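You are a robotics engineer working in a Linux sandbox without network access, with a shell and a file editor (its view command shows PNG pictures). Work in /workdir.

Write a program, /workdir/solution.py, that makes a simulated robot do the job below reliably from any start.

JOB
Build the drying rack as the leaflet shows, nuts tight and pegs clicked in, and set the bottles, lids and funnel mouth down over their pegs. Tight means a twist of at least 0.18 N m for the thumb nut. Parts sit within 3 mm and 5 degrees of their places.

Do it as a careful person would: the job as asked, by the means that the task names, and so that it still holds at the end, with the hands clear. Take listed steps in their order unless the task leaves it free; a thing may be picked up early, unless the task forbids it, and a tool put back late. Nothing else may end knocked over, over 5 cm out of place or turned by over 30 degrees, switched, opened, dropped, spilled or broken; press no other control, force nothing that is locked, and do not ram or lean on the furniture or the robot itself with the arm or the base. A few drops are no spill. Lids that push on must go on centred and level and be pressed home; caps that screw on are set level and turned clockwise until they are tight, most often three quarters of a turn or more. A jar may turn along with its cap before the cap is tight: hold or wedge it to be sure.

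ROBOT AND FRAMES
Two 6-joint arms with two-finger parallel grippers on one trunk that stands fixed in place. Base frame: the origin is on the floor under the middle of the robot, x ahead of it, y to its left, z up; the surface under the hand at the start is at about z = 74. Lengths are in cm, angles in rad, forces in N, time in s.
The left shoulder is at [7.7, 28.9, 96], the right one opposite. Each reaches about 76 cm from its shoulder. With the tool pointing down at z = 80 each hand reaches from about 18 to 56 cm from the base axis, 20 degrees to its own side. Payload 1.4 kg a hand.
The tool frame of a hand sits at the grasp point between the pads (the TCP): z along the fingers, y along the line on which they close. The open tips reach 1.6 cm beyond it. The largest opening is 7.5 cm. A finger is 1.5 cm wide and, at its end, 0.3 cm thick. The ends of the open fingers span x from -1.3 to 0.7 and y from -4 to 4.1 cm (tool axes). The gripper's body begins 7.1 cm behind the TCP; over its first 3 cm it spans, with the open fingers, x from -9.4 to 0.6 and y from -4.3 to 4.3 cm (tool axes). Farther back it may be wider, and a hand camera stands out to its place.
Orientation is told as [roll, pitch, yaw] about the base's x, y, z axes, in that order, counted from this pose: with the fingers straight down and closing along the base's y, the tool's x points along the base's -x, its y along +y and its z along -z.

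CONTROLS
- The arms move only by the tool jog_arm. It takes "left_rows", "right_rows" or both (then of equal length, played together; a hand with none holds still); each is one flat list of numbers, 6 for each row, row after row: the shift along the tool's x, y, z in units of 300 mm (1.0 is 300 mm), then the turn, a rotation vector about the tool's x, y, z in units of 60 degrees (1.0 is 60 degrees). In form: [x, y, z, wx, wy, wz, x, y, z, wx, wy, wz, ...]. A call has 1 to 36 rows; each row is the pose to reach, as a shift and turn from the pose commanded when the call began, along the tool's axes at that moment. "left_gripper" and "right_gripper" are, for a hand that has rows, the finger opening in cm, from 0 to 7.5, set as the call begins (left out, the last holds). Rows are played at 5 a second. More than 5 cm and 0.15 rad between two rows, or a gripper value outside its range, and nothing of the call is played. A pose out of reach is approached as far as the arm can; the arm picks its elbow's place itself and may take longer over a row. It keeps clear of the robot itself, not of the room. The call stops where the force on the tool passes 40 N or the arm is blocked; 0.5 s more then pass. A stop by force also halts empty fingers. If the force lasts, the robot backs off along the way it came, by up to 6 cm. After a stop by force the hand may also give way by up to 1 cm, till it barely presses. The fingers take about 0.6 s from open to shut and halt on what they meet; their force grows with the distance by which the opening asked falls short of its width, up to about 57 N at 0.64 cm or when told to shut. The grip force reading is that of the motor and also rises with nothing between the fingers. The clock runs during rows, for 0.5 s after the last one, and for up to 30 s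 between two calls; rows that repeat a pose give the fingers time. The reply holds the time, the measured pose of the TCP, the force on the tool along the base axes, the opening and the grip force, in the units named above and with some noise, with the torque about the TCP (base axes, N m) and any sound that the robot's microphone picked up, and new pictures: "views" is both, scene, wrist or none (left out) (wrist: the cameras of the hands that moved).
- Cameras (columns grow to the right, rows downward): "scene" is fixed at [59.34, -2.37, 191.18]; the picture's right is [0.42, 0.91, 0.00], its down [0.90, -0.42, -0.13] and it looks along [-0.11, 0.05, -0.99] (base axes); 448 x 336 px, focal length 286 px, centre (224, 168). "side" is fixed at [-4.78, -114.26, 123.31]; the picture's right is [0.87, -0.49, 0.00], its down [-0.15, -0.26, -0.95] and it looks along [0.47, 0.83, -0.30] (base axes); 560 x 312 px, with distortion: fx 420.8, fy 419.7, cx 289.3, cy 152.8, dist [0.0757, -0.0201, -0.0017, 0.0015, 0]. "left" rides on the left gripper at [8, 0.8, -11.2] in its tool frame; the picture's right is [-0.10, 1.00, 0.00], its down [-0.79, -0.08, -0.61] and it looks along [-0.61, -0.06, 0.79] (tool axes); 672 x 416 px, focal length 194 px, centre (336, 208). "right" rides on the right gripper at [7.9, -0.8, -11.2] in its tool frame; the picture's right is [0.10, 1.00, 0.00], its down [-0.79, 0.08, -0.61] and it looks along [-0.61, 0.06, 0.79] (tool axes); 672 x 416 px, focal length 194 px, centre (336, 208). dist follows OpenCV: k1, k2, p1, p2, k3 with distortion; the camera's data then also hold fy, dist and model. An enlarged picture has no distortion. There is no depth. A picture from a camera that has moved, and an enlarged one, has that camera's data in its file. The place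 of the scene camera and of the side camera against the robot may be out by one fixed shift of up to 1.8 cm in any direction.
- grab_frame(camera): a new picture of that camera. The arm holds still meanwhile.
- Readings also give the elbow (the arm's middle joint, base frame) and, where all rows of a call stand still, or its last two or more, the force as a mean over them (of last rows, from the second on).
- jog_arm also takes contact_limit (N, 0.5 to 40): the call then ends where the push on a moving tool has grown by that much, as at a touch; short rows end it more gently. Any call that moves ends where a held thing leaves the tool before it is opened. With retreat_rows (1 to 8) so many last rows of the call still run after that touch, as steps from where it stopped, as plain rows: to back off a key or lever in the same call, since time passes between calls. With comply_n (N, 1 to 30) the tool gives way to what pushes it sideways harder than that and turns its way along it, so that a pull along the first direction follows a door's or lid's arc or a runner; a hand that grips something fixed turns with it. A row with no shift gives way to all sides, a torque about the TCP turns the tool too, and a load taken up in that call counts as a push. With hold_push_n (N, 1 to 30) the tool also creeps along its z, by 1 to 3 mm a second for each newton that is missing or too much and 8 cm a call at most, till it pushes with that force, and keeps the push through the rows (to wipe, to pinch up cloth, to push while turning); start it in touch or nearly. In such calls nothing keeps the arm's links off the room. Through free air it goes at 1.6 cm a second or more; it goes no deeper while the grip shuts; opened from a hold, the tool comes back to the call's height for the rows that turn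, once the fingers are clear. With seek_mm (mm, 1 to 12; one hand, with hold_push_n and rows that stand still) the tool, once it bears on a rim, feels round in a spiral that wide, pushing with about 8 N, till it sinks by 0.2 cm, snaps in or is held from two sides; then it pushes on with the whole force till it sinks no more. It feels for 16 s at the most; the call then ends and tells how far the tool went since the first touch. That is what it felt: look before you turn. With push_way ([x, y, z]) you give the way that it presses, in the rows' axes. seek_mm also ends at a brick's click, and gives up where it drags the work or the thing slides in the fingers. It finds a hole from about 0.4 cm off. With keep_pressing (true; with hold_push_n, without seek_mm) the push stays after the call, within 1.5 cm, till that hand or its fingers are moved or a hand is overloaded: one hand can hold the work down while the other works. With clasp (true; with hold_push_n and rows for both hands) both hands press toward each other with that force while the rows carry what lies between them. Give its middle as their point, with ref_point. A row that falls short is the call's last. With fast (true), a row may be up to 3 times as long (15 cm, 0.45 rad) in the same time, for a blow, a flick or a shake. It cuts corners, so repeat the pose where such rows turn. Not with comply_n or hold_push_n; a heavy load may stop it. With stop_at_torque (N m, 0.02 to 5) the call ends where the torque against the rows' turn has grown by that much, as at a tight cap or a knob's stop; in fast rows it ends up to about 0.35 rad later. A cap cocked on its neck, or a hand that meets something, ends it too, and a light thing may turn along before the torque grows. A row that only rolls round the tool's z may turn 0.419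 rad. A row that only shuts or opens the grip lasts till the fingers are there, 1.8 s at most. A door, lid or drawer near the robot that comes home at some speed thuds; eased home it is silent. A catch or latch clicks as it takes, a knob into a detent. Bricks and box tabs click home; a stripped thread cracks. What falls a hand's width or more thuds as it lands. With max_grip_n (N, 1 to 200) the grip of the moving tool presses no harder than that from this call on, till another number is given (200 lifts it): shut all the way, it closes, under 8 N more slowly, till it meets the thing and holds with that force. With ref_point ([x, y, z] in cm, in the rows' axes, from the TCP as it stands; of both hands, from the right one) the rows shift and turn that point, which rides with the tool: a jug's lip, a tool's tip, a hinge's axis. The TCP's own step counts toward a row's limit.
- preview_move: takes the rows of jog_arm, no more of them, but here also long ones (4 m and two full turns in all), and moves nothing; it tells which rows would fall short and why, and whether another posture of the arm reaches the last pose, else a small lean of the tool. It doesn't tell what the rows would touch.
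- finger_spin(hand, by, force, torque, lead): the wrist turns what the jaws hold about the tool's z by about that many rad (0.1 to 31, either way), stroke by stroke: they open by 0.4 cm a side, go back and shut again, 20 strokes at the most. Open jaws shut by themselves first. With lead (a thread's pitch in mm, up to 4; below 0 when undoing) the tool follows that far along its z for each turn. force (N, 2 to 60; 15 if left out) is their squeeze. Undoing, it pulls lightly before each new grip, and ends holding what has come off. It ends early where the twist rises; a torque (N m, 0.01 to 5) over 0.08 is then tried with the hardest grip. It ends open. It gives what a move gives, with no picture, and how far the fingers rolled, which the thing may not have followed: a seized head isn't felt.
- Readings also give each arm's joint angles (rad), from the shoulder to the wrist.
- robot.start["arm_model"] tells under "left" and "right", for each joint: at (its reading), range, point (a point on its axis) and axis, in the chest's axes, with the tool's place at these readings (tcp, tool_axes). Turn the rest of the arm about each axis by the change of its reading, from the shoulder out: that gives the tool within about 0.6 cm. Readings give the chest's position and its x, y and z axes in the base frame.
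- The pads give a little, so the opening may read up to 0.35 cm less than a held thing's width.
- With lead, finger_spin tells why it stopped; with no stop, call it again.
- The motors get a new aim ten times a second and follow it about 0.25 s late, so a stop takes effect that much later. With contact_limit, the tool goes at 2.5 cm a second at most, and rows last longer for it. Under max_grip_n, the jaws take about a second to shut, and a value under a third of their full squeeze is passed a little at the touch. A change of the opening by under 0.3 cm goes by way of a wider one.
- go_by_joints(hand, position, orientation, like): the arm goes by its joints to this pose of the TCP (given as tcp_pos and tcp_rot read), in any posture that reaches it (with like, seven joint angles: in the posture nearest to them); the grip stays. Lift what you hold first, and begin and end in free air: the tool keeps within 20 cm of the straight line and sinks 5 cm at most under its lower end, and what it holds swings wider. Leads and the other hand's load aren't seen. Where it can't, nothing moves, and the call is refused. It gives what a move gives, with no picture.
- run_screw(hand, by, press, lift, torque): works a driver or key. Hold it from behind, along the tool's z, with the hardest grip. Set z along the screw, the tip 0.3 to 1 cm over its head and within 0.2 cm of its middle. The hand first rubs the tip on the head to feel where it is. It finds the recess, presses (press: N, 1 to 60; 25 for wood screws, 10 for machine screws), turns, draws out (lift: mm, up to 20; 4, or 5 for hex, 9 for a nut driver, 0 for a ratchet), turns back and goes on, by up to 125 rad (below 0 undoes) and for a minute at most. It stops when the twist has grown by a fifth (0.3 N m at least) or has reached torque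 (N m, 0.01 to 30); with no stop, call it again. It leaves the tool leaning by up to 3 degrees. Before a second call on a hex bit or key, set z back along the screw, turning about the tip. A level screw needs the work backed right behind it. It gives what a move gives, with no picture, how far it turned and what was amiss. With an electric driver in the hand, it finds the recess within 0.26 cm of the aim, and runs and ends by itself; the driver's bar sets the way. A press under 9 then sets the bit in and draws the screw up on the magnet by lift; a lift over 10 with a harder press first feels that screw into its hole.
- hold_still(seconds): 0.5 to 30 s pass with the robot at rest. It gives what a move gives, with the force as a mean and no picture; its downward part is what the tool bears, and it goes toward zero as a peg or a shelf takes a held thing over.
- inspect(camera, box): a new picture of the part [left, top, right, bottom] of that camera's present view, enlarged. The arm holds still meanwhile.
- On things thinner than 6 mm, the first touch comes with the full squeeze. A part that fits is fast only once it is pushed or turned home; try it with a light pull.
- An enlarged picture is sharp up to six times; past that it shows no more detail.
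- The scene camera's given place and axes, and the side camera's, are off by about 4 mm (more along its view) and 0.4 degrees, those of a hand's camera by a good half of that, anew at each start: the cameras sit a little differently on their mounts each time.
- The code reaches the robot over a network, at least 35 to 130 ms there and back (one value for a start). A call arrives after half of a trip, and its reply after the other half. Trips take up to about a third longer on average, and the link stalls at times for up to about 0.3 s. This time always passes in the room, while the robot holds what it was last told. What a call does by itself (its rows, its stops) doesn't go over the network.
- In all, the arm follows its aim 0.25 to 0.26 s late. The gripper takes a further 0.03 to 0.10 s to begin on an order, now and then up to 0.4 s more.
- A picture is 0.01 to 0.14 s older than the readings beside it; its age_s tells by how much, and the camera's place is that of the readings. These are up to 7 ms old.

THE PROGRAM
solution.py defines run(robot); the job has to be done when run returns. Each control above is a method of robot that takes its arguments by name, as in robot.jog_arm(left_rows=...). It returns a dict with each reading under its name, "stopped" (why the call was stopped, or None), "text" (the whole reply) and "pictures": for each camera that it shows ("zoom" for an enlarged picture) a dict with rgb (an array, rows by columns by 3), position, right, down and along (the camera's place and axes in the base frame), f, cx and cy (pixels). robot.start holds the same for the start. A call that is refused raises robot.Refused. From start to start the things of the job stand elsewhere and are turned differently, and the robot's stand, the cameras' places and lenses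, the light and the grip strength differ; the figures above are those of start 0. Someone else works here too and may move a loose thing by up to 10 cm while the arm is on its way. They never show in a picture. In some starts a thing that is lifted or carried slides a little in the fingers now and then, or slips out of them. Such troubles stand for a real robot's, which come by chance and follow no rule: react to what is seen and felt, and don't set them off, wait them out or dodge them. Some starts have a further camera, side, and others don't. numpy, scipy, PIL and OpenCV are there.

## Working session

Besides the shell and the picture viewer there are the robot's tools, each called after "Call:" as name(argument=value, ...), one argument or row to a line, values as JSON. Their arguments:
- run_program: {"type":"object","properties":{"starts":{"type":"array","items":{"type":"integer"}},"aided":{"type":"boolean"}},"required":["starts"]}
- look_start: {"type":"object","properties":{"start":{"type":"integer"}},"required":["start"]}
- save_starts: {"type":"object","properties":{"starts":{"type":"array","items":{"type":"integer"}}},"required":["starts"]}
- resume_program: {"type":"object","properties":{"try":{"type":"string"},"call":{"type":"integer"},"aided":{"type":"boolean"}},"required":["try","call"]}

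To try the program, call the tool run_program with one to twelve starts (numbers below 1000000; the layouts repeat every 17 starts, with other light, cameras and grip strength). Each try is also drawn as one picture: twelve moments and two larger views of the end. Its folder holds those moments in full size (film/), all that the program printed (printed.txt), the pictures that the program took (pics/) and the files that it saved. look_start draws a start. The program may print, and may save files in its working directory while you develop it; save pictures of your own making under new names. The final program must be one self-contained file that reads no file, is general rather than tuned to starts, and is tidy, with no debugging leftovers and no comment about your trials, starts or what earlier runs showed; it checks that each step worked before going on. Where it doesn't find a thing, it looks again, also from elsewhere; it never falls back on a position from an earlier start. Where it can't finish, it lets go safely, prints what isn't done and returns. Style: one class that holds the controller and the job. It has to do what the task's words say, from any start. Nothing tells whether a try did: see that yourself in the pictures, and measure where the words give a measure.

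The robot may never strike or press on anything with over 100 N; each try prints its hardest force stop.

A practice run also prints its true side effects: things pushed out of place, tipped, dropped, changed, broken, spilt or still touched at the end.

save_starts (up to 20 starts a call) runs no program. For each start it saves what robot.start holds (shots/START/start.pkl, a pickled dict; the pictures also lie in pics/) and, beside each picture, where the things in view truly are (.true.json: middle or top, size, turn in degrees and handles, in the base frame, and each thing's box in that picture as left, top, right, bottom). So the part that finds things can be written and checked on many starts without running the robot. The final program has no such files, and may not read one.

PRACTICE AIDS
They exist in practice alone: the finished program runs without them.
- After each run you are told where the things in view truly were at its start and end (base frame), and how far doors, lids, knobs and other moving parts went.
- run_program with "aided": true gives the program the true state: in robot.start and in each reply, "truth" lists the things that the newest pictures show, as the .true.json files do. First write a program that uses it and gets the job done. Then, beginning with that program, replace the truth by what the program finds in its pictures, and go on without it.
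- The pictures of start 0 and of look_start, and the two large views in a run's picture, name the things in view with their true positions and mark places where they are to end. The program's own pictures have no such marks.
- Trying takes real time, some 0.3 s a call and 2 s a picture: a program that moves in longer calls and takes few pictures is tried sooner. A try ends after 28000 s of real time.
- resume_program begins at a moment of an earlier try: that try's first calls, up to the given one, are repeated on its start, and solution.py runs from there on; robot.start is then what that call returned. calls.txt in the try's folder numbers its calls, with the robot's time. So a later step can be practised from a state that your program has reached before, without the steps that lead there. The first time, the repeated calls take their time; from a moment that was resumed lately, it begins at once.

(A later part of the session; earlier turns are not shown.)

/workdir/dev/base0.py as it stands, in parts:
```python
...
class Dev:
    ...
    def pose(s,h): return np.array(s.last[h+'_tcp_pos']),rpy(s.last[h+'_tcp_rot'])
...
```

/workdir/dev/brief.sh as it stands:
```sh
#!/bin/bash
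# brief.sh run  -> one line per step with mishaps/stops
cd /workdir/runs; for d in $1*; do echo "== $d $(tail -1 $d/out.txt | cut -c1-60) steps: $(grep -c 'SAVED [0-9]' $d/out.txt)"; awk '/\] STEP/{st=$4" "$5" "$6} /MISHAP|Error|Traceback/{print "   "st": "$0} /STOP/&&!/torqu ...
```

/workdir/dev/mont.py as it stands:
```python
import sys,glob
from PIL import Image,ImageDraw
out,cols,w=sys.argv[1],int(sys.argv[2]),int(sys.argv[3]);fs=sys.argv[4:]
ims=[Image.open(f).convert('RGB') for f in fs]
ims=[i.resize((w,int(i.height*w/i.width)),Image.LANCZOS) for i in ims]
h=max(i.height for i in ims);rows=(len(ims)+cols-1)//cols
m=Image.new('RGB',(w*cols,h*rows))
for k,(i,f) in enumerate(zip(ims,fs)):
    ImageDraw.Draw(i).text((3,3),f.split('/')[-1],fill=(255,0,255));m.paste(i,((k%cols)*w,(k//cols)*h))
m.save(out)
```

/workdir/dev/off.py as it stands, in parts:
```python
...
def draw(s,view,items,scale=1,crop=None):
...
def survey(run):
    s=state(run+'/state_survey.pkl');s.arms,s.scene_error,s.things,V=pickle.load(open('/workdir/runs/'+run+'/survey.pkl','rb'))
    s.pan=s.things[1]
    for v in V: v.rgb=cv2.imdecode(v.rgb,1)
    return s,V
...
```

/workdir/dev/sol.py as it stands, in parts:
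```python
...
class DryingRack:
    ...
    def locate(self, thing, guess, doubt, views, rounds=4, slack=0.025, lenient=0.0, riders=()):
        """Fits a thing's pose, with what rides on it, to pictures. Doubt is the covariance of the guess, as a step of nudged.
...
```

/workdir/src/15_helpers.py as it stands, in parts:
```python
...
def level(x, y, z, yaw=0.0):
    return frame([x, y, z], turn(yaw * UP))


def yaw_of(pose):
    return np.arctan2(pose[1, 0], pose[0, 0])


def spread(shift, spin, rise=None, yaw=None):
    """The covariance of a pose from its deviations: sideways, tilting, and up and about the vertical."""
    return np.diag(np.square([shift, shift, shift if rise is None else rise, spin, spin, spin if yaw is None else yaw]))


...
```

Call:
run_program(
  starts=[17,18,19,20,22,23,25],
)

```text
start 17: the program ran to its end; ended at 2057 s after 1513 calls; force stops 0; side effects: none; picture: runs/038_start17/film.png
truly, at the start (base frame, cm): drip pan middle [53.6, 7.0, 76.0], turned -90.0 degrees; peg deck middle [51.1, 35.2, 76.2], turned 0.0 degrees; wide-mouth bottle middle [40.3, -18.1, 76.7], turned 90.0 degrees; deep lid middle [41.7, 45.6, 75.9], turned -12.0 degrees; wide-mouth bottle middle [40.3, -25.7, 76.7], turned 90.0 degrees; deep lid middle [47.2, 56.4, 75.3], turned 109.0 degrees; wide-mouth bottle middle [40.3, -33.3, 76.7], turned 90.0 degrees; deep lid middle [63.2, 45.0, 75.9], turned 2.0 degrees; small funnel middle [64.9, 57.2, 77.3], turned 70.0 degrees; thumb nut middle [65.9, 13.3, 74.8], turned -26.0 degrees; thumb nut middle [70.0, -29.5, 74.8], turned -70.0 degrees; long peg middle [74.1, -37.1, 77.4], turned 161.0 degrees; long peg middle [49.2, -42.4, 77.4], turned 78.0 degrees; long peg middle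 [35.2, -12.8, 77.4], turned 12.0 degrees; long peg middle [64.1, -41.5, 77.4], turned -141.0 degrees; short peg middle [34.5, 6.1, 75.6], turned 90.0 degrees
truly, at the end (base frame, cm): drip pan middle [53.5, 7.0, 76.0], turned -91.0 degrees; peg deck middle [53.5, 6.9, 77.2], turned -91.0 degrees; wide-mouth bottle middle [40.3, -18.1, 76.7], turned 90.0 degrees; deep lid middle [41.7, 45.6, 75.9], turned -12.0 degrees; wide-mouth bottle middle [40.3, -25.7, 76.7], turned 90.0 degrees; deep lid middle [47.2, 56.4, 75.3], turned 109.0 degrees; wide-mouth bottle middle [40.3, -33.3, 76.7], turned 90.0 degrees; deep lid middle [63.2, 45.0, 75.9], turned 2.0 degrees; small funnel middle [64.9, 57.2, 77.3], turned 70.0 degrees; thumb nut middle [53.7, 21.1, 77.6], turned -52.0 degrees; thumb nut middle [53.3, -7.2, 77.6], turned -31.0 degrees; long peg middle [74.1, -37.1, 77.4], turned 161.0 degrees; long peg middle [56.7, 9.9, 79.1], turned 99.0 degrees; long peg middle [56.8, 16.1, 79.1], turned 54.0 degrees; long peg middle [59.5, -39.8, 74.8], turned -110.0 degrees; short peg middle [34.5, 6.1, 75.6], turned 90.0 degrees
Stopped: no long peg was found within reach. Not done: long peg, long peg, short peg, short peg, short peg, funnel, bottle, bottle, bottle, lid, lid, lid

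start 18: the program ran to its end; ended at 1637 s after 1007 calls; force stops 0; side effects: none; picture: runs/038_start18/film.png
truly, at the start (base frame, cm): drip pan middle [48.6, -3.0, 76.0], turned -90.0 degrees; peg deck middle [46.4, 23.6, 76.2], turned 0.0 degrees; wide-mouth bottle middle [35.3, -28.1, 76.7], turned 90.0 degrees; deep lid middle [26.0, 40.3, 75.3], turned 65.0 degrees; wide-mouth bottle middle [35.3, -35.7, 76.7], turned 90.0 degrees; deep lid middle [52.8, 47.3, 75.3], turned 161.0 degrees; wide-mouth bottle middle [35.3, -43.3, 76.7], turned 90.0 degrees; deep lid middle [33.3, 46.3, 75.3], turned -154.0 degrees; small funnel middle [60.2, 46.5, 77.3], turned 169.0 degrees; thumb nut middle [27.6, -39.8, 75.0], turned -176.0 degrees; thumb nut middle [73.8, -45.6, 74.8], turned 146.0 degrees; long peg middle [59.5, -53.0, 77.4], turned -17.0 degrees; long peg middle [48.1, -50.3, 74.9], turned -10.0 degrees; long peg middle [64.8, -34.3, 77.4], turned -117.0 degrees; long peg middle [52.8, -52.8, 77.4], turned 126.0 degrees; short peg middle [71.8, -37.8, 75.6], turned 32.0 degrees
truly, at the end (base frame, cm): drip pan middle [48.6, -2.9, 76.0], turned -90.0 degrees; peg deck middle [48.6, -2.9, 77.2], turned -90.0 degrees; wide-mouth bottle middle [51.6, 0.1, 81.2], turned 95.0 degrees; deep lid middle [44.9, -10.0, 78.1], turned 53.0 degrees; wide-mouth bottle middle [51.8, -6.2, 81.2], turned 3.0 degrees; deep lid middle [44.9, 4.0, 78.1], turned 108.0 degrees; wide-mouth bottle middle [51.5, 6.5, 81.2], turned -120.0 degrees; deep lid middle [44.9, -3.0, 78.1], turned 165.0 degrees; small funnel middle [51.8, -12.3, 80.1], turned 112.0 degrees; thumb nut middle [48.5, 11.3, 77.6], turned -61.0 degrees; thumb nut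 middle [48.7, -17.1, 77.6], turned 129.0 degrees; long peg middle [51.6, 6.4, 79.1], turned 44.0 degrees; long peg middle [51.7, -12.2, 79.1], turned 123.0 degrees; long peg middle [51.7, -6.0, 79.2], turned -82.0 degrees; long peg middle [51.7, 0.2, 79.1], turned -176.0 degrees; short peg middle [44.8, -9.9, 77.3], turned 65.0 degrees

start 19: the program ran to its end; ended at 1596 s after 1021 calls; force stops 0; side effects: none; picture: runs/038_start19/film.png
truly, at the start (base frame, cm): drip pan middle [48.6, 7.0, 76.0], turned -90.0 degrees; peg deck middle [46.1, 35.2, 76.2], turned 0.0 degrees; wide-mouth bottle middle [35.3, -18.1, 76.7], turned 90.0 degrees; deep lid middle [58.4, 57.6, 75.3], turned -89.0 degrees; wide-mouth bottle middle [35.3, -25.7, 76.7], turned 90.0 degrees; deep lid middle [59.5, 48.5, 75.9], turned 57.0 degrees; wide-mouth bottle middle [35.3, -33.3, 76.7], turned 90.0 degrees; deep lid middle [39.6, 55.8, 75.3], turned 13.0 degrees; small funnel middle [51.6, 48.6, 77.9], turned -35.0 degrees; thumb nut middle [56.0, -31.8, 75.4], turned -6.0 degrees; thumb nut middle [47.9, -42.7, 74.8], turned 56.0 degrees; long peg middle [27.4, -0.9, 77.4], turned 0.0 degrees; long peg middle [33.8, -1.4, 77.4], turned 90.0 degrees; long peg middle [42.0, -42.6, 77.4], turned -65.0 degrees; long peg middle [40.5, -29.3, 75.4], turned -120.0 degrees; short peg middle [25.3, -23.3, 75.6], turned -51.0 degrees
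truly, at the end (base frame, cm): drip pan middle [48.9, 6.9, 76.0], turned -90.0 degrees; peg deck middle [49.0, 6.9, 77.2], turned -90.0 degrees; wide-mouth bottle middle [35.3, -18.1, 76.7], turned 90.0 degrees; deep lid middle [58.4, 57.6, 75.3], turned -89.0 degrees; wide-mouth bottle middle [35.3, -25.7, 76.7], turned 90.0 degrees; deep lid middle [59.5, 48.5, 75.9], turned 57.0 degrees; wide-mouth bottle middle [35.3, -33.3, 76.7], turned 90.0 degrees; deep lid middle [39.6, 55.8, 75.3], turned 13.0 degrees; small funnel middle [51.6, 48.6, 77.9], turned -35.0 degrees; thumb nut middle [48.9, 21.1, 77.6], turned -52.0 degrees; thumb nut middle [48.9, -7.3, 77.6], turned 101.0 degrees; long peg middle [52.1, 10.0, 79.1], turned 48.0 degrees; long peg middle [52.1, 16.2, 79.1], turned 134.0 degrees; long peg middle [52.1, 3.8, 79.1], turned -8.0 degrees; long peg middle [40.5, -29.3, 75.4], turned -120.0 degrees; short peg middle [25.3, -23.3, 75.6], turned -51.0 degrees
Stopped: no long peg was found within reach. Not done: long peg, short peg, short peg, short peg, funnel, bottle, bottle, bottle, lid, lid, lid

start 20: the program ran to its end; ended at 216 s after 75 calls; force stops 0; side effects: none; picture: runs/038_start20/film.png
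truly, at the start (base frame, cm): drip pan middle [53.6, 12.0, 76.0], turned -90.0 degrees; peg deck middle [51.1, 40.2, 76.2], turned 0.0 degrees; wide-mouth bottle middle [38.9, -11.7, 76.7], turned 90.0 degrees; deep lid middle [44.4, 51.1, 75.9], turned 93.0 degrees; wide-mouth bottle middle [38.9, -19.3, 76.7], turned 90.0 degrees; deep lid middle [63.7, 61.3, 75.3], turned 82.0 degrees; wide-mouth bottle middle [38.9, -26.9, 76.7], turned 90.0 degrees; deep lid middle [31.0, 36.6, 75.3], turned -42.0 degrees; small funnel middle [65.0, 51.6, 77.9], turned -84.0 degrees; thumb nut middle [60.0, -18.6, 75.4], turned 95.0 degrees; thumb nut middle [69.5, -21.1, 74.8], turned 138.0 degrees; long peg middle [33.7, 5.1, 77.4], turned 41.0 degrees; long peg middle [56.4, -35.2, 77.4], turned -80.0 degrees; long peg middle [68.2, -2.4, 77.4], turned 91.0 degrees; long peg middle [39.7, -1.4, 77.4], turned 177.0 degrees; short peg middle [38.0, 3.7, 75.6], turned -7.0 degrees
truly, at the end (base frame, cm): drip pan middle [53.6, 12.0, 76.0], turned -90.0 degrees; peg deck middle [51.1, 40.2, 76.2], turned 0.0 degrees; wide-mouth bottle middle [38.9, -11.7, 76.7], turned 90.0 degrees; deep lid middle [44.4, 51.1, 75.9], turned 93.0 degrees; wide-mouth bottle middle [38.9, -19.3, 76.7], turned 90.0 degrees; deep lid middle [63.7, 61.3, 75.3], turned 82.0 degrees; wide-mouth bottle middle [38.9, -26.9, 76.7], turned 90.0 degrees; deep lid middle [31.0, 36.6, 75.3], turned -42.0 degrees; small funnel middle [65.0, 51.6, 77.9], turned -84.0 degrees; thumb nut middle [60.0, -18.6, 75.4], turned 95.0 degrees; thumb nut middle [69.5, -21.1, 74.8], turned 138.0 degrees; long peg middle [33.7, 5.1, 77.4], turned 41.0 degrees; long peg middle [56.4, -35.2, 77.4], turned -80.0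 degrees; long peg middle [68.2, -2.4, 77.4], turned 91.0 degrees; long peg middle [39.7, -1.4, 77.4], turned 177.0 degrees; short peg middle [38.0, 3.7, 75.6], turned -7.0 degrees
Stopped: no deck was found within reach. Not done: deck, nut, nut, long peg, long peg, long peg, long peg, short peg, short peg, short peg, funnel, bottle, bottle, bottle, lid, lid, lid

start 22: the program ran to its end; ended at 1838 s after 1147 calls; force stops 0; side effects: none; picture: runs/038_start22/film.png
truly, at the start (base frame, cm): drip pan middle [38.6, 2.0, 76.0], turned -90.0 degrees; peg deck middle [36.1, 30.2, 76.2], turned 0.0 degrees; wide-mouth bottle middle [25.3, -23.1, 76.7], turned 90.0 degrees; deep lid middle [20.9, 43.0, 75.9], turned 48.0 degrees; wide-mouth bottle middle [25.3, -30.7, 76.7], turned 90.0 degrees; deep lid middle [57.3, 28.6, 75.3], turned 11.0 degrees; wide-mouth bottle middle [25.3, -38.3, 76.7], turned 90.0 degrees; deep lid middle [40.0, 41.1, 75.9], turned -54.0 degrees; small funnel middle [52.8, 51.5, 77.3], turned -166.0 degrees; thumb nut middle [34.2, -47.1, 74.8], turned -4.0 degrees; thumb nut middle [51.7, -21.4, 75.4], turned -140.0 degrees; long peg middle [41.7, -48.2, 77.4], turned 9.0 degrees; long peg middle [46.5, -33.4, 78.0], turned -41.0 degrees; long peg middle [19.7, -47.5, 77.4], turned -19.0 degrees; long peg middle [48.6, -26.0, 78.0], turned 133.0 degrees; short peg middle [33.2, -36.7, 76.2], turned 76.0 degrees
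truly, at the end (base frame, cm): drip pan middle [38.2, 2.1, 76.0], turned -90.0 degrees; peg deck middle [38.1, 2.1, 77.2], turned -90.0 degrees; wide-mouth bottle middle [41.3, 11.6, 81.2], turned 121.0 degrees; deep lid middle [34.2, 2.3, 78.1], turned -148.0 degrees; wide-mouth bottle middle [41.3, 5.2, 81.2], turned -73.0 degrees; deep lid middle [34.2, 9.0, 78.1], turned -42.0 degrees; wide-mouth bottle middle [41.4, -1.0, 81.2], turned -49.0 degrees; deep lid middle [34.1, -4.9, 78.1], turned -142.0 degrees; small funnel middle [41.1, -7.2, 80.1], turned 120.0 degrees; thumb nut middle [38.1, -12.1, 77.6], turned 45.0 degrees; thumb nut middle [38.3, 16.3, 77.6], turned -153.0 degrees; long peg middle [41.2, -1.0, 79.1], turned 77.0 degrees; long peg middle [41.3, 11.4, 79.2], turned 14.0 degrees; long peg middle [41.2, -7.2, 79.1], turned 84.0 degrees; long peg middle [41.3, 5.2, 79.1], turned 128.0 degrees; short peg middle [34.4, 9.2, 77.3], turned 85.0 degrees

start 23: the program ran to its end; ended at 1870 s after 1161 calls; force stops 1, the hardest at 40 N; side effects: none; picture: runs/038_start23/film.png
truly, at the start (base frame, cm): drip pan middle [53.6, 7.0, 76.0], turned -90.0 degrees; peg deck middle [51.1, 35.2, 76.2], turned 0.0 degrees; wide-mouth bottle middle [40.3, -18.1, 76.7], turned 90.0 degrees; deep lid middle [30.5, 42.4, 75.3], turned -171.0 degrees; wide-mouth bottle middle [40.3, -25.7, 76.7], turned 90.0 degrees; deep lid middle [50.3, 48.0, 75.9], turned 124.0 degrees; wide-mouth bottle middle [40.3, -33.3, 76.7], turned 90.0 degrees; deep lid middle [40.0, 16.6, 75.3], turned -110.0 degrees; small funnel middle [75.5, 36.3, 77.3], turned -9.0 degrees; thumb nut middle [69.5, -20.1, 75.0], turned -156.0 degrees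; thumb nut middle [74.2, -36.9, 74.8], turned -92.0 degrees; long peg middle [37.3, 3.2, 77.4], turned -12.0 degrees; long peg middle [49.1, -40.8, 77.4], turned -72.0 degrees; long peg middle [62.7, -34.8, 78.0], turned 121.0 degrees; long peg middle [32.5, -36.4, 77.4], turned 83.0 degrees; short peg middle [35.2, 22.1, 75.6], turned 42.0 degrees
truly, at the end (base frame, cm): drip pan middle [53.2, 6.9, 76.0], turned -95.0 degrees; peg deck middle [53.1, 6.9, 77.2], turned -95.0 degrees; wide-mouth bottle middle [57.1, 15.9, 81.2], turned 172.0 degrees; deep lid middle [48.7, 0.3, 78.1], turned 112.0 degrees; wide-mouth bottle middle [56.3, 9.6, 81.2], turned -101.0 degrees; deep lid middle [50.0, 14.3, 78.1], turned 141.0 degrees; wide-mouth bottle middle [55.9, 3.5, 81.2], turned -1.0 degrees; deep lid middle [49.6, 7.3, 78.1], turned -102.0 degrees; small funnel middle [55.5, -2.6, 80.1], turned -48.0 degrees; thumb nut middle [52.0, -7.3, 77.6], turned 133.0 degrees; thumb nut middle [54.3, 21.0, 77.6], turned -148.0 degrees; long peg middle [57.0, 15.9, 79.1], turned 14.0 degrees; long peg middle [55.9, 3.6, 79.1], turned -40.0 degrees; long peg middle [56.5, 9.8, 79.1], turned 162.0 degrees; long peg middle [55.4, -2.6, 79.2], turned 126.0 degrees; short peg middle [49.9, 14.2, 77.3], turned 37.0 degrees

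start 25: the program ran to its end; ended at 4080 s after 2504 calls; force stops 0; side effects: none; picture: runs/038_start25/film.png
truly, at the start (base frame, cm): drip pan middle [53.6, 2.0, 76.0], turned -90.0 degrees; peg deck middle [51.1, 30.2, 76.2], turned 0.0 degrees; wide-mouth bottle middle [40.3, -23.1, 76.7], turned 90.0 degrees; deep lid middle [32.3, 18.4, 75.3], turned 129.0 degrees; wide-mouth bottle middle [40.3, -30.7, 76.7], turned 90.0 degrees; deep lid middle [30.9, 34.2, 75.3], turned 110.0 degrees; wide-mouth bottle middle [40.3, -38.3, 76.7], turned 90.0 degrees; deep lid middle [45.3, 53.2, 75.3], turned -26.0 degrees; small funnel middle [62.1, 42.0, 77.9], turned -90.0 degrees; thumb nut middle [56.6, -46.9, 74.8], turned -60.0 degrees; thumb nut middle [67.3, -11.8, 74.8], turned -14.0 degrees; long peg middle [35.2, -6.3, 77.4], turned 82.0 degrees; long peg middle [67.5, -35.8, 78.0], turned -153.0 degrees; long peg middle [31.3, -27.5, 77.4], turned 82.0 degrees; long peg middle [40.2, -44.7, 77.4], turned -90.0 degrees; short peg middle [29.5, -31.6, 74.9], turned -88.0 degrees
truly, at the end (base frame, cm): drip pan middle [53.9, 2.1, 76.0], turned -92.0 degrees; peg deck middle [53.9, 2.0, 77.2], turned -92.0 degrees; wide-mouth bottle middle [57.3, 11.3, 81.2], turned 168.0 degrees; deep lid middle [49.8, -4.8, 78.1], turned 96.0 degrees; wide-mouth bottle middle [56.9, 5.0, 81.2], turned -131.0 degrees; deep lid middle [50.4, 2.1, 78.1], turned 83.0 degrees; wide-mouth bottle middle [57.1, -1.4, 81.2], turned -7.0 degrees; deep lid middle [50.5, 9.1, 78.1], turned -79.0 degrees; small funnel middle [56.7, -7.5, 80.1], turned -147.0 degrees; thumb nut middle [53.4, -12.1, 77.6], turned -21.0 degrees; thumb nut middle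 [54.4, 16.3, 77.6], turned -34.0 degrees; long peg middle [57.3, 11.2, 79.2], turned 115.0 degrees; long peg middle [56.7, -7.4, 79.2], turned 2.0 degrees; long peg middle [57.1, 5.0, 79.1], turned 121.0 degrees; short peg middle [49.9, -4.9, 77.3], turned 26.0 degrees; short peg middle [50.4, 9.1, 77.4], turned 85.0 degrees
```

```bash
cd /workdir; sort -k2 -n /tmp/mem.log | tail -2; dev/brief.sh 038 150 16; for d in runs/038*; do echo $d $(stat -c %y $d/out.txt | cut -c12-19); done
```

```text
13:55:34 1267 0.60
13:57:04 1267 0.74
== 038_start17 [2057s #1513] END steps: 5
   0 deck : [143s #97] MISHAP the deck is not seated
   0 deck : [227s #169] MISHAP the deck is not where it was
   0 deck : [353s #267] MISHAP the deck is not seated
   0 deck : [438s #342] MISHAP the deck is not where it was
   0 deck : [556s #441] MISHAP the deck is not seated
   0 deck : [644s #514] MISHAP the deck is not where it was
   4 long peg: [1448s #949] MISHAP the fingers missed the long peg
   5 long peg: [1564s #1041] MISHAP no long peg was found within reach
   5 long peg: [1639s #1111] MISHAP no long peg was found within reach
   5 long peg: [1709s #1178] MISHAP no long peg was found within reach
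   5 long peg: [1777s #1245] MISHAP no long peg was found within reach
   5 long peg: [1848s #1312] MISHAP no long peg was found within reach
   5 long peg: [1917s #1379] MISHAP no long peg was found within reach
   5 long peg: [1985s #1446] MISHAP no long peg was found within reach
   5 long peg: [2057s #1513] MISHAP no long peg was found within reach
Stopped: no long peg was found within reach. Not done: long peg, long peg, short peg, short peg, short peg, funnel, bottle, bottle, bottle, lid, lid, lid
== 038_start18 [1637s #1007] END steps: 17
   6 long peg: [884s #480] MISHAP no long peg was found within reach
   12 bottle : [1283s #725] MISHAP the bottle is not where it was
== 038_start19 [1596s #1021] END steps: 6
   1 nut : [394s #224] MISHAP the rack is not where it was
   6 long peg: [996s #547] MISHAP no long peg was found within reach
   6 long peg: [1074s #617] MISHAP no long peg was found within reach
   6 long peg: [1167s #684] MISHAP no long peg was found within reach
   6 long peg: [1257s #751] MISHAP no long peg was found within reach
   6 long peg: [1344s #820] MISHAP no long peg was found within reach
   6 long peg: [1429s #887] MISHAP no long peg was found within reach
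   6 long peg: [1511s #954] MISHAP no long peg was found within reach
   6 long peg: [1596s #1021] MISHAP no long peg was found within reach
Stopped: no long peg was found within reach. Not done: long peg, short peg, short peg, short peg, funnel, bottle, bottle, bottle, lid, lid, lid
== 038_start20 [7s #75] END steps: 0
   0 deck : [7s #12] MISHAP no deck was found within reach
   0 deck : [7s #21] MISHAP no deck was found within reach
   0 deck : [7s #30] MISHAP no deck was found within reach
   0 deck : [7s #39] MISHAP no deck was found within reach
   0 deck : [7s #48] MISHAP no deck was found within reach
   0 deck : [7s #57] MISHAP no deck was found within reach
   0 deck : [7s #66] MISHAP no deck was found within reach
   0 deck : [7s #75] MISHAP no deck was found within reach
Stopped: no deck was found within reach. Not done: deck, nut, nut, long peg, long peg, long peg, long peg, short peg, short peg, short peg, funnel, bottle, bottle, bottle, lid, lid, lid
== 038_start22 [1838s #1147] END steps: 17
   9 short peg: [1011s #544] MISHAP the hand is kept off the short peg
   10 funnel : [1170s #654] MISHAP the hand is kept off the funnel
   15 lid : [1615s #947] MISHAP the lid is not where it was
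== 038_start23 [1870s #1161] END steps: 17
   0 deck : [141s #92] STOP stopped in row 29 (left hand): the force on the tool passed its limit at 40 N (the readings are from after the stop); the 
   0 deck : [141s #92] MISHAP stopped in row 29 (left hand): the force on the tool passed its limit at 40 N (the readings are from after the stop); th
   11 bottle : [1387s #771] MISHAP the hand is kept off the bottle
   14 lid : [1622s #940] MISHAP the lid is not where it was
== 038_start25 [4080s #2504] END steps: 17
   5 long peg: [991s #500] MISHAP the peg did not find its hole
   5 long peg: [1096s #591] MISHAP the fingers missed the long peg
   9 short peg: [1498s #801] MISHAP the short peg is not where it was
   9 short peg: [1665s #903] MISHAP the short peg is not where it was
   9 short peg: [1886s #1022] MISHAP the short peg could not be gripped well
   9 short peg: [2109s #1127] MISHAP the short peg could not be gripped well
   9 short peg: [2330s #1238] MISHAP the short peg could not be gripped well
   9 short peg: [2514s #1339] MISHAP the short peg is not where it was
   9 short peg: [2700s #1435] MISHAP the short peg is not where it was
   12 bottle : [3022s #1639] MISHAP the bottle is not where it was
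   14 lid : [3219s #1787] MISHAP the lid does not sit right
   14 lid : [3343s #1889] MISHAP the lid does not sit right
   14 lid : [3461s #1986] MISHAP the lid does not sit right
   14 lid : [3572s #2082] MISHAP the lid does not sit right
   14 lid : [3696s #2183] MISHAP the lid does not sit right
   14 lid : [3806s #2277] MISHAP the lid does not sit right
runs/038_start17 14:07:16
runs/038_start18 13:59:46
runs/038_start19 13:58:59
runs/038_start20 13:24:59
runs/038_start22 14:05:35
runs/038_start23 14:05:31
runs/038_start25 14:56:49
```

View /workdir/runs/038_start18/film.png

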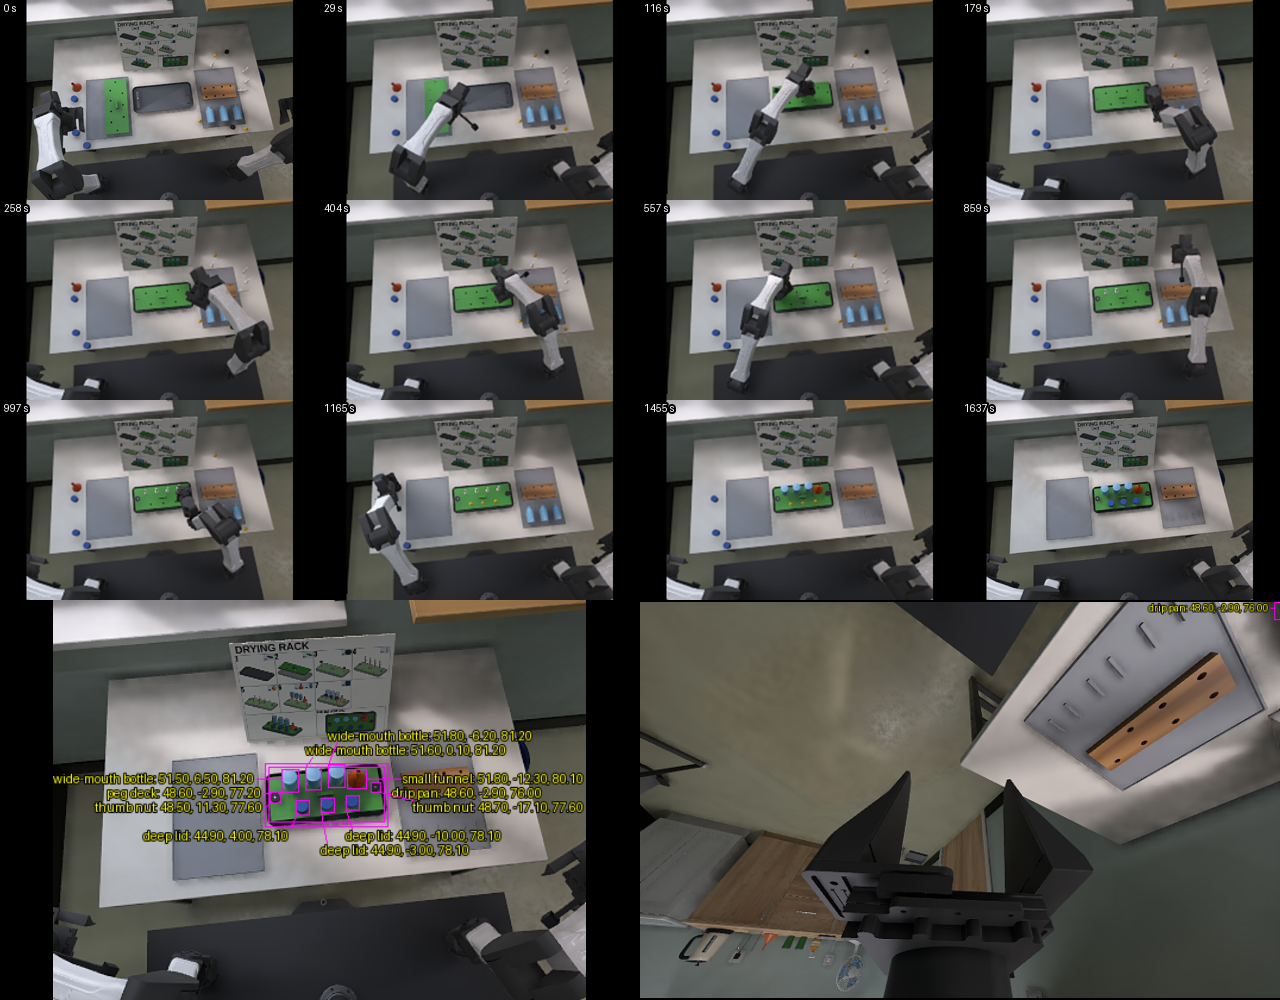

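```bash
cd /workdir/runs; head -30 038_start20/out.txt | grep -v " True \| False " | cut -c1-200; head -14 038_start20/calls.txt | cut -c1-150; ls 038_start20/pics | head
```

```text
[7s #12] fingertips 0.0 0 [0. 0. 0. 0. 0. 0.]
[7s #12] fingertips 0.0 0 [0. 0. 0. 0. 0. 0.]
[7s #12] calibrated 3 0.039 [array([ 0., -0., 0., 0., -0., 0.]), array([0., 0., 0., 0., 0., 0.])]
[7s #12] calibrated 3 0.032 [array([-0., -0., 0., -0., 0., 0.]), array([0., 0., 0., 0., 0., 0.])]
[7s #12] leaflet [0. 0.14] [11.76 14.17 0. ]
1 3.6 s jog_arm
2 7.2 s jog_arm
3 7.3 s grab_frame
4 8.3 s grab_frame
5 8.4 s inspect
6 8.6 s inspect
7 8.7 s inspect
8 8.7 s inspect
9 8.8 s inspect
10 8.9 s inspect
11 9.0 s inspect
12 9.1 s inspect
13 39.2 s grab_frame
14 39.3 s inspect
000_left.json
000_left.png
000_right.json
000_right.png
000_scene.json
000_scene.png
000_side.json
000_side.png
004_scene.json
004_scene.png
```

```bash
cd /workdir/runs; grep -H "seated\|\] pan " 038*/out.txt | cut -c5-190; grep -v " True \| False \|still there\|~\|settle\|travel" 038_start23/out.txt | sed -n '6,32p' | cut -c1-200
```

```text
start17/out.txt:[112s #81] pan 0.74 110 [ 0.01 0.02 0.01 0. -0. 0. ]
start17/out.txt:[143s #97] seated [(np.float64(0.23), 140), (np.float64(0.87), 57)] [-0.02 0.05 3.72 -0.02 -0.01 0. ]
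start17/out.txt:[143s #97] MISHAP the deck is not seated
start17/out.txt:[322s #251] pan 0.663 90 [-0.23 -0.19 -0.08 0. 0. 0. ]
start17/out.txt:[353s #267] seated [(np.float64(0.17), 146), (np.float64(0.76), 57)] [-0.09 -0.15 3.22 -0.01 0. -0. ]
start17/out.txt:[353s #267] MISHAP the deck is not seated
start17/out.txt:[531s #426] pan 0.665 88 [-0.12 -0.01 -0.04 0. -0. -0.01]
start17/out.txt:[556s #441] seated [(np.float64(0.13), 145), (np.float64(0.69), 56)] [ 0.62 -0.11 2.87 -0.01 -0. 0. ]
start17/out.txt:[556s #441] MISHAP the deck is not seated
start17/out.txt:[739s #598] pan 0.698 82 [-0.06 -0.03 0.04 0. -0. -0. ]
start17/out.txt:[765s #613] seated [(np.float64(0.81), 158), (np.float64(0.73), 58)] [ 0.02 -0.22 2.95 -0.01 0.02 -0.01]
start18/out.txt:[109s #81] pan 0.769 72 [ 0.02 0.02 0.03 -0. 0. 0. ]
start18/out.txt:[135s #96] seated [(np.float64(0.7), 138), (np.float64(0.92), 56)] [ 0.15 0.06 3.08 0. 0. -0. ]
start19/out.txt:[115s #81] pan 0.812 71 [ 0.07 0.06 -0.01 -0. 0. 0. ]
start19/out.txt:[138s #96] seated [(np.float64(0.72), 121), (np.float64(0.92), 56)] [ 0.01 -0.06 2.83 -0. 0. 0. ]
start22/out.txt:[112s #82] pan 0.833 73 [ 0.04 0.04 -0.03 0. 0. 0. ]
start22/out.txt:[134s #97] seated [(np.float64(0.82), 116), (np.float64(0.94), 50)] [-0.08 0.1 2.77 0. 0. 0. ]
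start23/out.txt:[111s #82] pan 0.871 73 [ 0.05 0.07 -0.04 -0. 0. 0. ]
start23/out.txt:[252s #184] pan 0.892 73 [ 0.02 0. -0.01 -0. 0. -0. ]
start23/out.txt:[277s #199] seated [(np.float64(0.73), 137), (np.float64(0.93), 56)] [ 0.02 -0.15 2.86 -0. 0. 0. ]
start25/out.txt:[111s #81] pan 0.882 72 [ 0.04 -0.05 -0.03 -0. -0. 0. ]
start25/out.txt:[136s #96] seated [(np.float64(0.74), 153), (np.float64(0.81), 57)] [ 0.01 -0.1 2.84 -0. 0. -0. ]
[66s #70] SAVED survey call 70
[66s #70] STEP 0 deck
[66s #70] move deck left 0.4 final [50.68 35.66 75.81] [[ 0.26 0. -0.97] [-0.29 -0.5 1.88]]
[101s #72] (1) examine deck score 0.79 110 moved [-0.11 -0.05 -0.07 -0.14 -0.01 -0.02]
[104s #75] (2) examine deck score 0.79 108 moved [-0.05 0.02 -0.01 0.08 0.08 0.01]
[106s #77] at grasp [ 0.07 -0.03 0.08 -0.11 -0.07 0.16]
[109s #79] shut 1.15 1.0
[111s #81] (3) gauge deck score 0.87 104 moved [ 0.02 0.08 0.11 0.09 -0.15 0.14]
[111s #81] move deck left 0.2 final [50.06 35.57 78.66] [[ 0.26 -0. -0.97] [-0.35 -0.6 1.71]]
[111s #82] pan 0.871 73 [ 0.05 0.07 -0.04 -0. 0. 0. ]
[117s #84] (4) gauge deck score 0.9 104 moved [-0. 0. 0. 0.02 0.02 -0.04]
[122s #89] (5) gauge deck score 0.9 104 moved [-0. -0. -0. -0.1 -0.01 -0.02]
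[129s #90] tapped 0.08 [-0.4 0.13 2.07 0.33 0.82 0.06]
[135s #91] tapped 0.18 [-0.32 0.07 2.04 0.34 0.93 0.01]
[141s #92] STOP stopped in row 29 (left hand): the force on the tool passed its limit at 40 N (the readings are from after the stop); the commanded pose is now the measured one | ['stops so far: 1, th
[141s #92] MISHAP stopped in row 29 (left hand): the force on the tool passed its limit at 40 N (the readings are from after the stop); the commanded pose is now the measured one
[150s #96] (6) gauge deck score 0.87 104 moved [ 0.01 0. 0.02 0.12 -0.37 -0.06]
[156s #102] set down [-0.14 -0.04 -0.05 0.02 0.25 0.01]
[223s #173] again pan 0.734 [ 0.06 0.07 -0.12 0. 0. 0. ]
[223s #173] again deck 0.652 [ 0.05 -0.04 0.15 0. 0. -0. ]
[223s #173] again block 0.654 [-0.04 0.02 0.1 0. 0. 0. ]
[223s #173] SAVED stock2 call 173
[223s #173] STEP 0 deck
[223s #173] move deck left 0.5 final [50.57 35.59 75.89] [[ 0.5 0. -0.87] [-0.32 -0.5 1.8 ]]
[243s #175] (7) examine deck score 0.66 74 moved [-0.23 -0.03 -0.02 -0.17 0.14 -0.26]
[246s #178] (8) examine deck score 0.82 88 moved [-0.03 0.03 -0.03 0.08 -0.1 0.14]
[248s #179] at grasp [ 0.03 -0.06 0.1 0.02 -0.02 -0.17]
```

```bash
cd /workdir; cat > dev/x1.py <<'E'
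from off import *
s,V=survey('038_start20')
for t in s.things[:6]: print(t.kind,t.pose[:3,3],np.degrees(yaw_of(t.pose)))
v=V[0]
cv2.imwrite('/tmp/a.jpg',draw(s,v,[(s.pan,s.pan.pose)],2)[...,::-1])
s.things=s.things[:1]
T=Record(kind='pan',pose=None)
f=s.locate(T,level(53.6,12,74,np.pi/2),spread(.7,.01,.2,.07),[v],5);print(f.score,f.points,f.pose[:3,3])
f=s.locate(T,s.pan.pose,spread(.7,.01,.2,.07),[v],5);print(f.score,f.points,f.pose[:3,3])
E
dev/py x1.py
```

```text
stand [0. 0. 0.] 0.0
pan [65.79 73.87 74.  ] -0.4177707134029611
deck [50.55 40.96 75.8 ] -0.3406035362966169
block [ 51.42 -18.29  75.95] -0.18770612391638306
tray [50.58 45.76 74.  ] -0.34060353629661694
tray [ 48.72 -18.28  74.  ] -0.18770612391638306
0.9452730974392324 110 [52.91 12.65 74.03]
0.5423001133150717 69 [65.72 73.76 74.  ]
```

View /tmp/a.jpg

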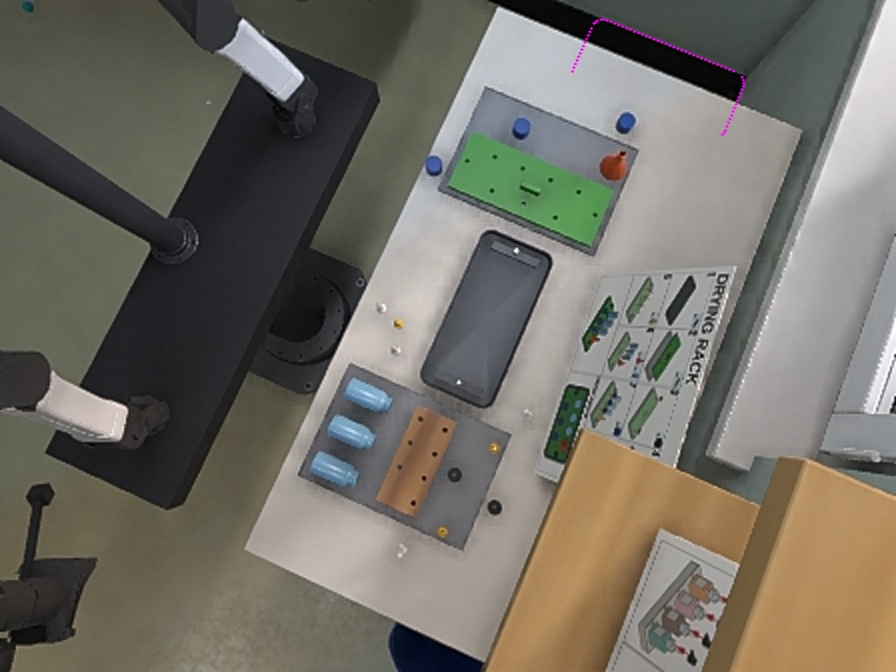

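```bash
cd /workdir/runs; for d in 038* 034*; do echo == $d; awk '/STEP 0/{p=1} /STEP 1/{p=0} p&&/tapped|STOP|seated/' $d/out.txt | cut -c1-120; done; python3 ../dev/mont.py /tmp/m.jpg 2 672 $(ls 038_start17/pics/09[6-8]_left.png 038_start17/pics/26[6-8]_left.png 038_start17/pics/44[0-2]_left.png 038_start17/pics/61[2-4]_left.png 2>/dev/null)
```

```text
== 038_start17
[130s #90] tapped 0.08 [-0.28 0.07 2.23 0.34 0.4 -0.06]
[136s #91] tapped 0.18 [-0.24 -0.07 1.19 -0.48 1.28 -0.27]
[143s #97] seated [(np.float64(0.23), 140), (np.float64(0.87), 57)] [-0.02 0.05 3.72 -0.02 -0.01 0. ]
[143s #97] MISHAP the deck is not seated
[341s #260] tapped 0.08 [-0.27 0.08 2.18 0.26 0.79 0.05]
[347s #261] tapped 0.18 [-0.14 0.19 1.24 0.68 0.53 0.28]
[353s #267] seated [(np.float64(0.17), 146), (np.float64(0.76), 57)] [-0.09 -0.15 3.22 -0.01 0. -0. ]
[353s #267] MISHAP the deck is not seated
[549s #435] tapped 0.08 [-0.18 0.13 1.41 0.59 0.34 0.1 ]
[556s #441] seated [(np.float64(0.13), 145), (np.float64(0.69), 56)] [ 0.62 -0.11 2.87 -0.01 -0. 0. ]
[556s #441] MISHAP the deck is not seated
[759s #607] tapped 0.08 [-0.13 -0.63 0.58 -1.98 0.33 -0.24]
[765s #613] seated [(np.float64(0.81), 158), (np.float64(0.73), 58)] [ 0.02 -0.22 2.95 -0.01 0.02 -0.01]
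== 038_start18
[128s #90] tapped 0.08 [-0.17 0.1 0.19 0.5 0.48 -0.08]
[135s #96] seated [(np.float64(0.7), 138), (np.float64(0.92), 56)] [ 0.15 0.06 3.08 0. 0. -0. ]
== 038_start19
[131s #90] tapped 0.08 [-0.31 -0.21 1.73 -0.47 0.96 -0.34]
[138s #96] seated [(np.float64(0.72), 121), (np.float64(0.92), 56)] [ 0.01 -0.06 2.83 -0. 0. 0. ]
== 038_start20
== 038_start22
[128s #91] tapped 0.08 [-0.18 0.14 0.82 0.2 0.97 -0.02]
[134s #97] seated [(np.float64(0.82), 116), (np.float64(0.94), 50)] [-0.08 0.1 2.77 0. 0. 0. ]
== 038_start23
[129s #90] tapped 0.08 [-0.4 0.13 2.07 0.33 0.82 0.06]
[135s #91] tapped 0.18 [-0.32 0.07 2.04 0.34 0.93 0.01]
[141s #92] STOP stopped in row 29 (left hand): the force on the tool passed its limit at 40 N (the readings are from aft
[270s #193] tapped 0.08 [-0.41 0.15 0.16 0.65 1.58 -0.05]
[277s #199] seated [(np.float64(0.73), 137), (np.float64(0.93), 56)] [ 0.02 -0.15 2.86 -0. 0. 0. ]
== 038_start25
[129s #90] tapped 0.08 [-0.22 0.31 0.23 1.04 0.9 0.06]
[136s #96] seated [(np.float64(0.74), 153), (np.float64(0.81), 57)] [ 0.01 -0.1 2.84 -0. 0. -0. ]
== 034_start0
[125s #85] tapped 0.08 [-0.35 0.08 0.27 0.34 1.22 -0.07]
== 034_start13
[124s #87] tapped 0.08 [-0.18 0.12 0.52 0.75 1.13 0.14]
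== 034_start5
[124s #86] tapped 0.08 [-0.22 0.21 0.92 0.34 0.92 0.17]Traceback (most recent call last):
  File "/workdir/runs/../dev/mont.py", line 6, in <module>
    h=max(i.height for i in ims);rows=(len(ims)+cols-1)//cols
ValueError: max() iterable argument is empty
```

View /tmp/m.jpg

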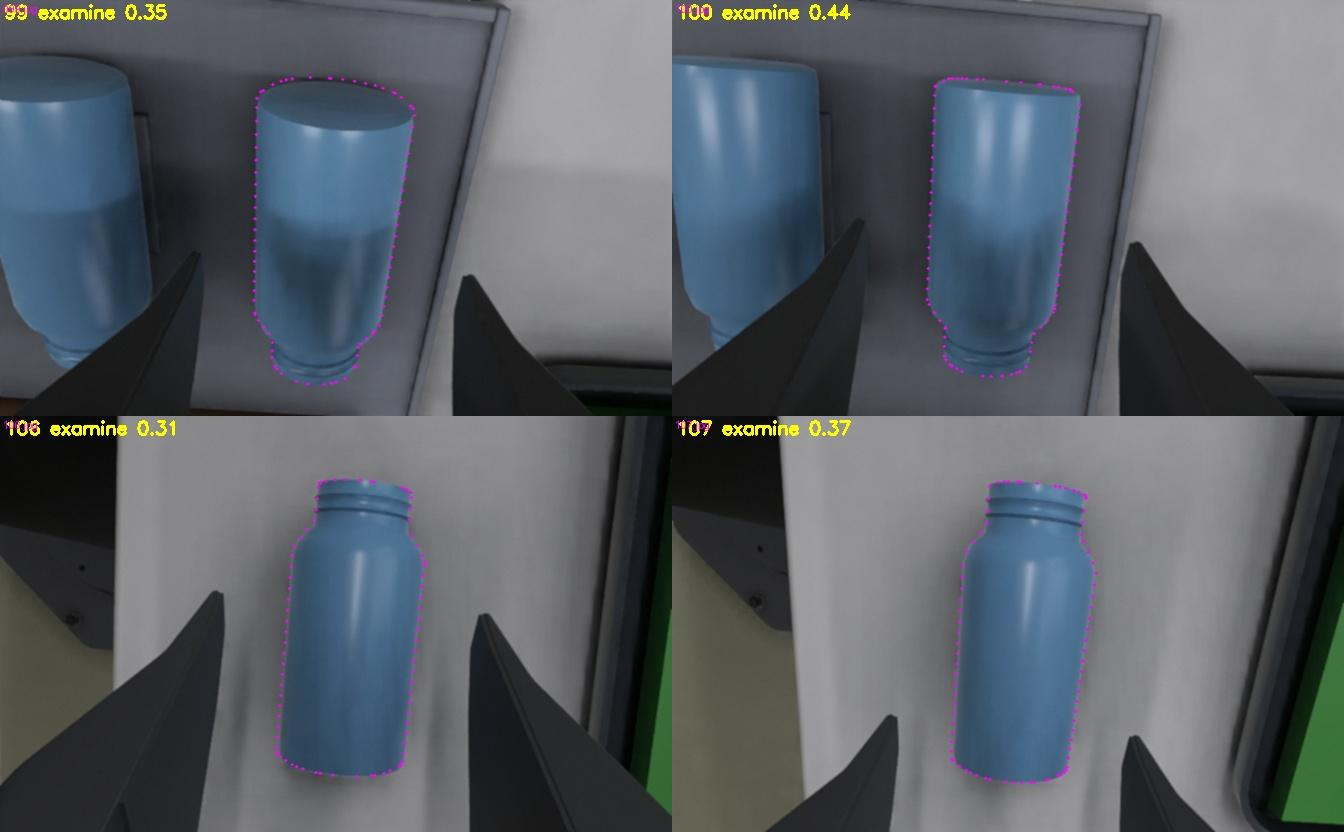

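```bash
cd /workdir/runs; rm /tmp/m.jpg; ls 038_start17/pics | grep png | sed -n '70,84p' | tr '\n' ' '; ls 038_start17/pics | grep -c png;  sed -n '88,100p' 038_start17/calls.txt; grep -v " True \| False \|still there\|~\|settle\|travel" 038_start17/out.txt | sed -n '20,34p' | cut -c1-170
```

```text
1012_zoom.png 1014_left.png 1015_zoom.png 1016_zoom.png 1018_left.png 1019_zoom.png 101_zoom.png 1020_zoom.png 1022_left.png 1023_zoom.png 1024_zoom.png 1026_left.png 1027_zoom.png 1028_zoom.png 1030_left.png 857
88 123.2 s jog_arm
89 123.2 s inspect
90 130.5 s jog_arm
91 136.3 s jog_arm
92 137.1 s jog_arm
93 138.7 s jog_arm
94 139.4 s jog_arm
95 140.6 s jog_arm
96 142.8 s jog_arm
97 142.9 s grab_frame
98 144.2 s jog_arm
99 146.4 s jog_arm
100 152.4 s jog_arm
[143s #97] seated [(np.float64(0.23), 140), (np.float64(0.87), 57)] [-0.02 0.05 3.72 -0.02 -0.01 0. ]
[143s #97] MISHAP the deck is not seated
[212s #167] again pan 0.532 [ 0.07 -0.28 -0.05 -0. 0. -0. ]
[212s #167] again deck 0.34 [ 0.02 -0.15 0.61 -0. -0. 0.01]
[212s #167] again block 0.651 [-0.03 -0.01 0.05 -0. 0. 0. ]
[212s #167] SAVED stock2 call 167
[212s #167] STEP 0 deck
[212s #167] move deck left 0.9 final [53.41 6.8 77.4 ] [[ 0.61 0. -0.79] [-0.32 -0.5 1.76]]
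[227s #169] (6) examine deck score 0.29 91 moved [-0.38 0.01 0.17 -0.14 0.04 -3.77]
[227s #169] MISHAP the deck is not where it was
[299s #239] again pan 0.629 [-0.01 0.19 0.07 -0. 0. 0. ]
[299s #239] again deck 0.528 [-0.16 0.06 0.68 -0.06 -0. -0.01]
[299s #239] again block 0.552 [ 0.01 0.01 -0.05 0. 0. -0. ]
[299s #239] SAVED stock3 call 239
[299s #239] STEP 0 deck
```

```bash
cd /workdir/runs; ls 038_start17/pics | grep "^09[0-9].*png\|^26[5-9].*png\|^44[0-3].*png\|^61[2-5].*png"; python3 ../dev/mont.py /tmp/m.jpg 2 672 $(ls 038_start17/pics/{098,268,442,614}_left.png) 038_start17/dbg/006.jpg 038_start17/dbg/005.jpg
```

```text
091_zoom.png
092_zoom.png
095_zoom.png
266_zoom.png
441_right.png
442_zoom.png
443_zoom.png
613_right.png
614_zoom.png
615_zoom.pngls: cannot access '038_start17/pics/098_left.png': No such file or directory
ls: cannot access '038_start17/pics/268_left.png': No such file or directory
ls: cannot access '038_start17/pics/442_left.png': No such file or directory
ls: cannot access '038_start17/pics/614_left.png': No such file or directory
```

```bash
cd /workdir/runs; ls 038_start17/pics | grep png | sort -n | awk -F_ '$1>95 && $1<112' | tr '\n' ' '; ls 038_start17/pics | grep png | sort -n | awk -F_ '$1>266 && $1<285' | tr '\n' ' '; ls 038_start17/pics | grep png | sort -n | awk -F_ '$1>443 && $1<465' | tr '\n' ' '
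```

```text
101_zoom.png 111_left.png 270_zoom.png 276_zoom.png 277_zoom.png 279_zoom.png 445_right.png 446_zoom.png 447_zoom.png 450_zoom.png 453_zoom.png 459_zoom.png 460_zoom.png 462_zoom.png 
```

```bash
cd /workdir/runs; python3 ../dev/mont.py /tmp/m.jpg 2 672 038_start17/pics/111_left.png 038_start17/dbg/006.jpg 038_start17/dbg/005.jpg 038_start17/pics/$(ls 038_start17/pics | grep left.png | sort -n | awk -F_ '$1>300' | head -1)
```

```text
(no output)
```

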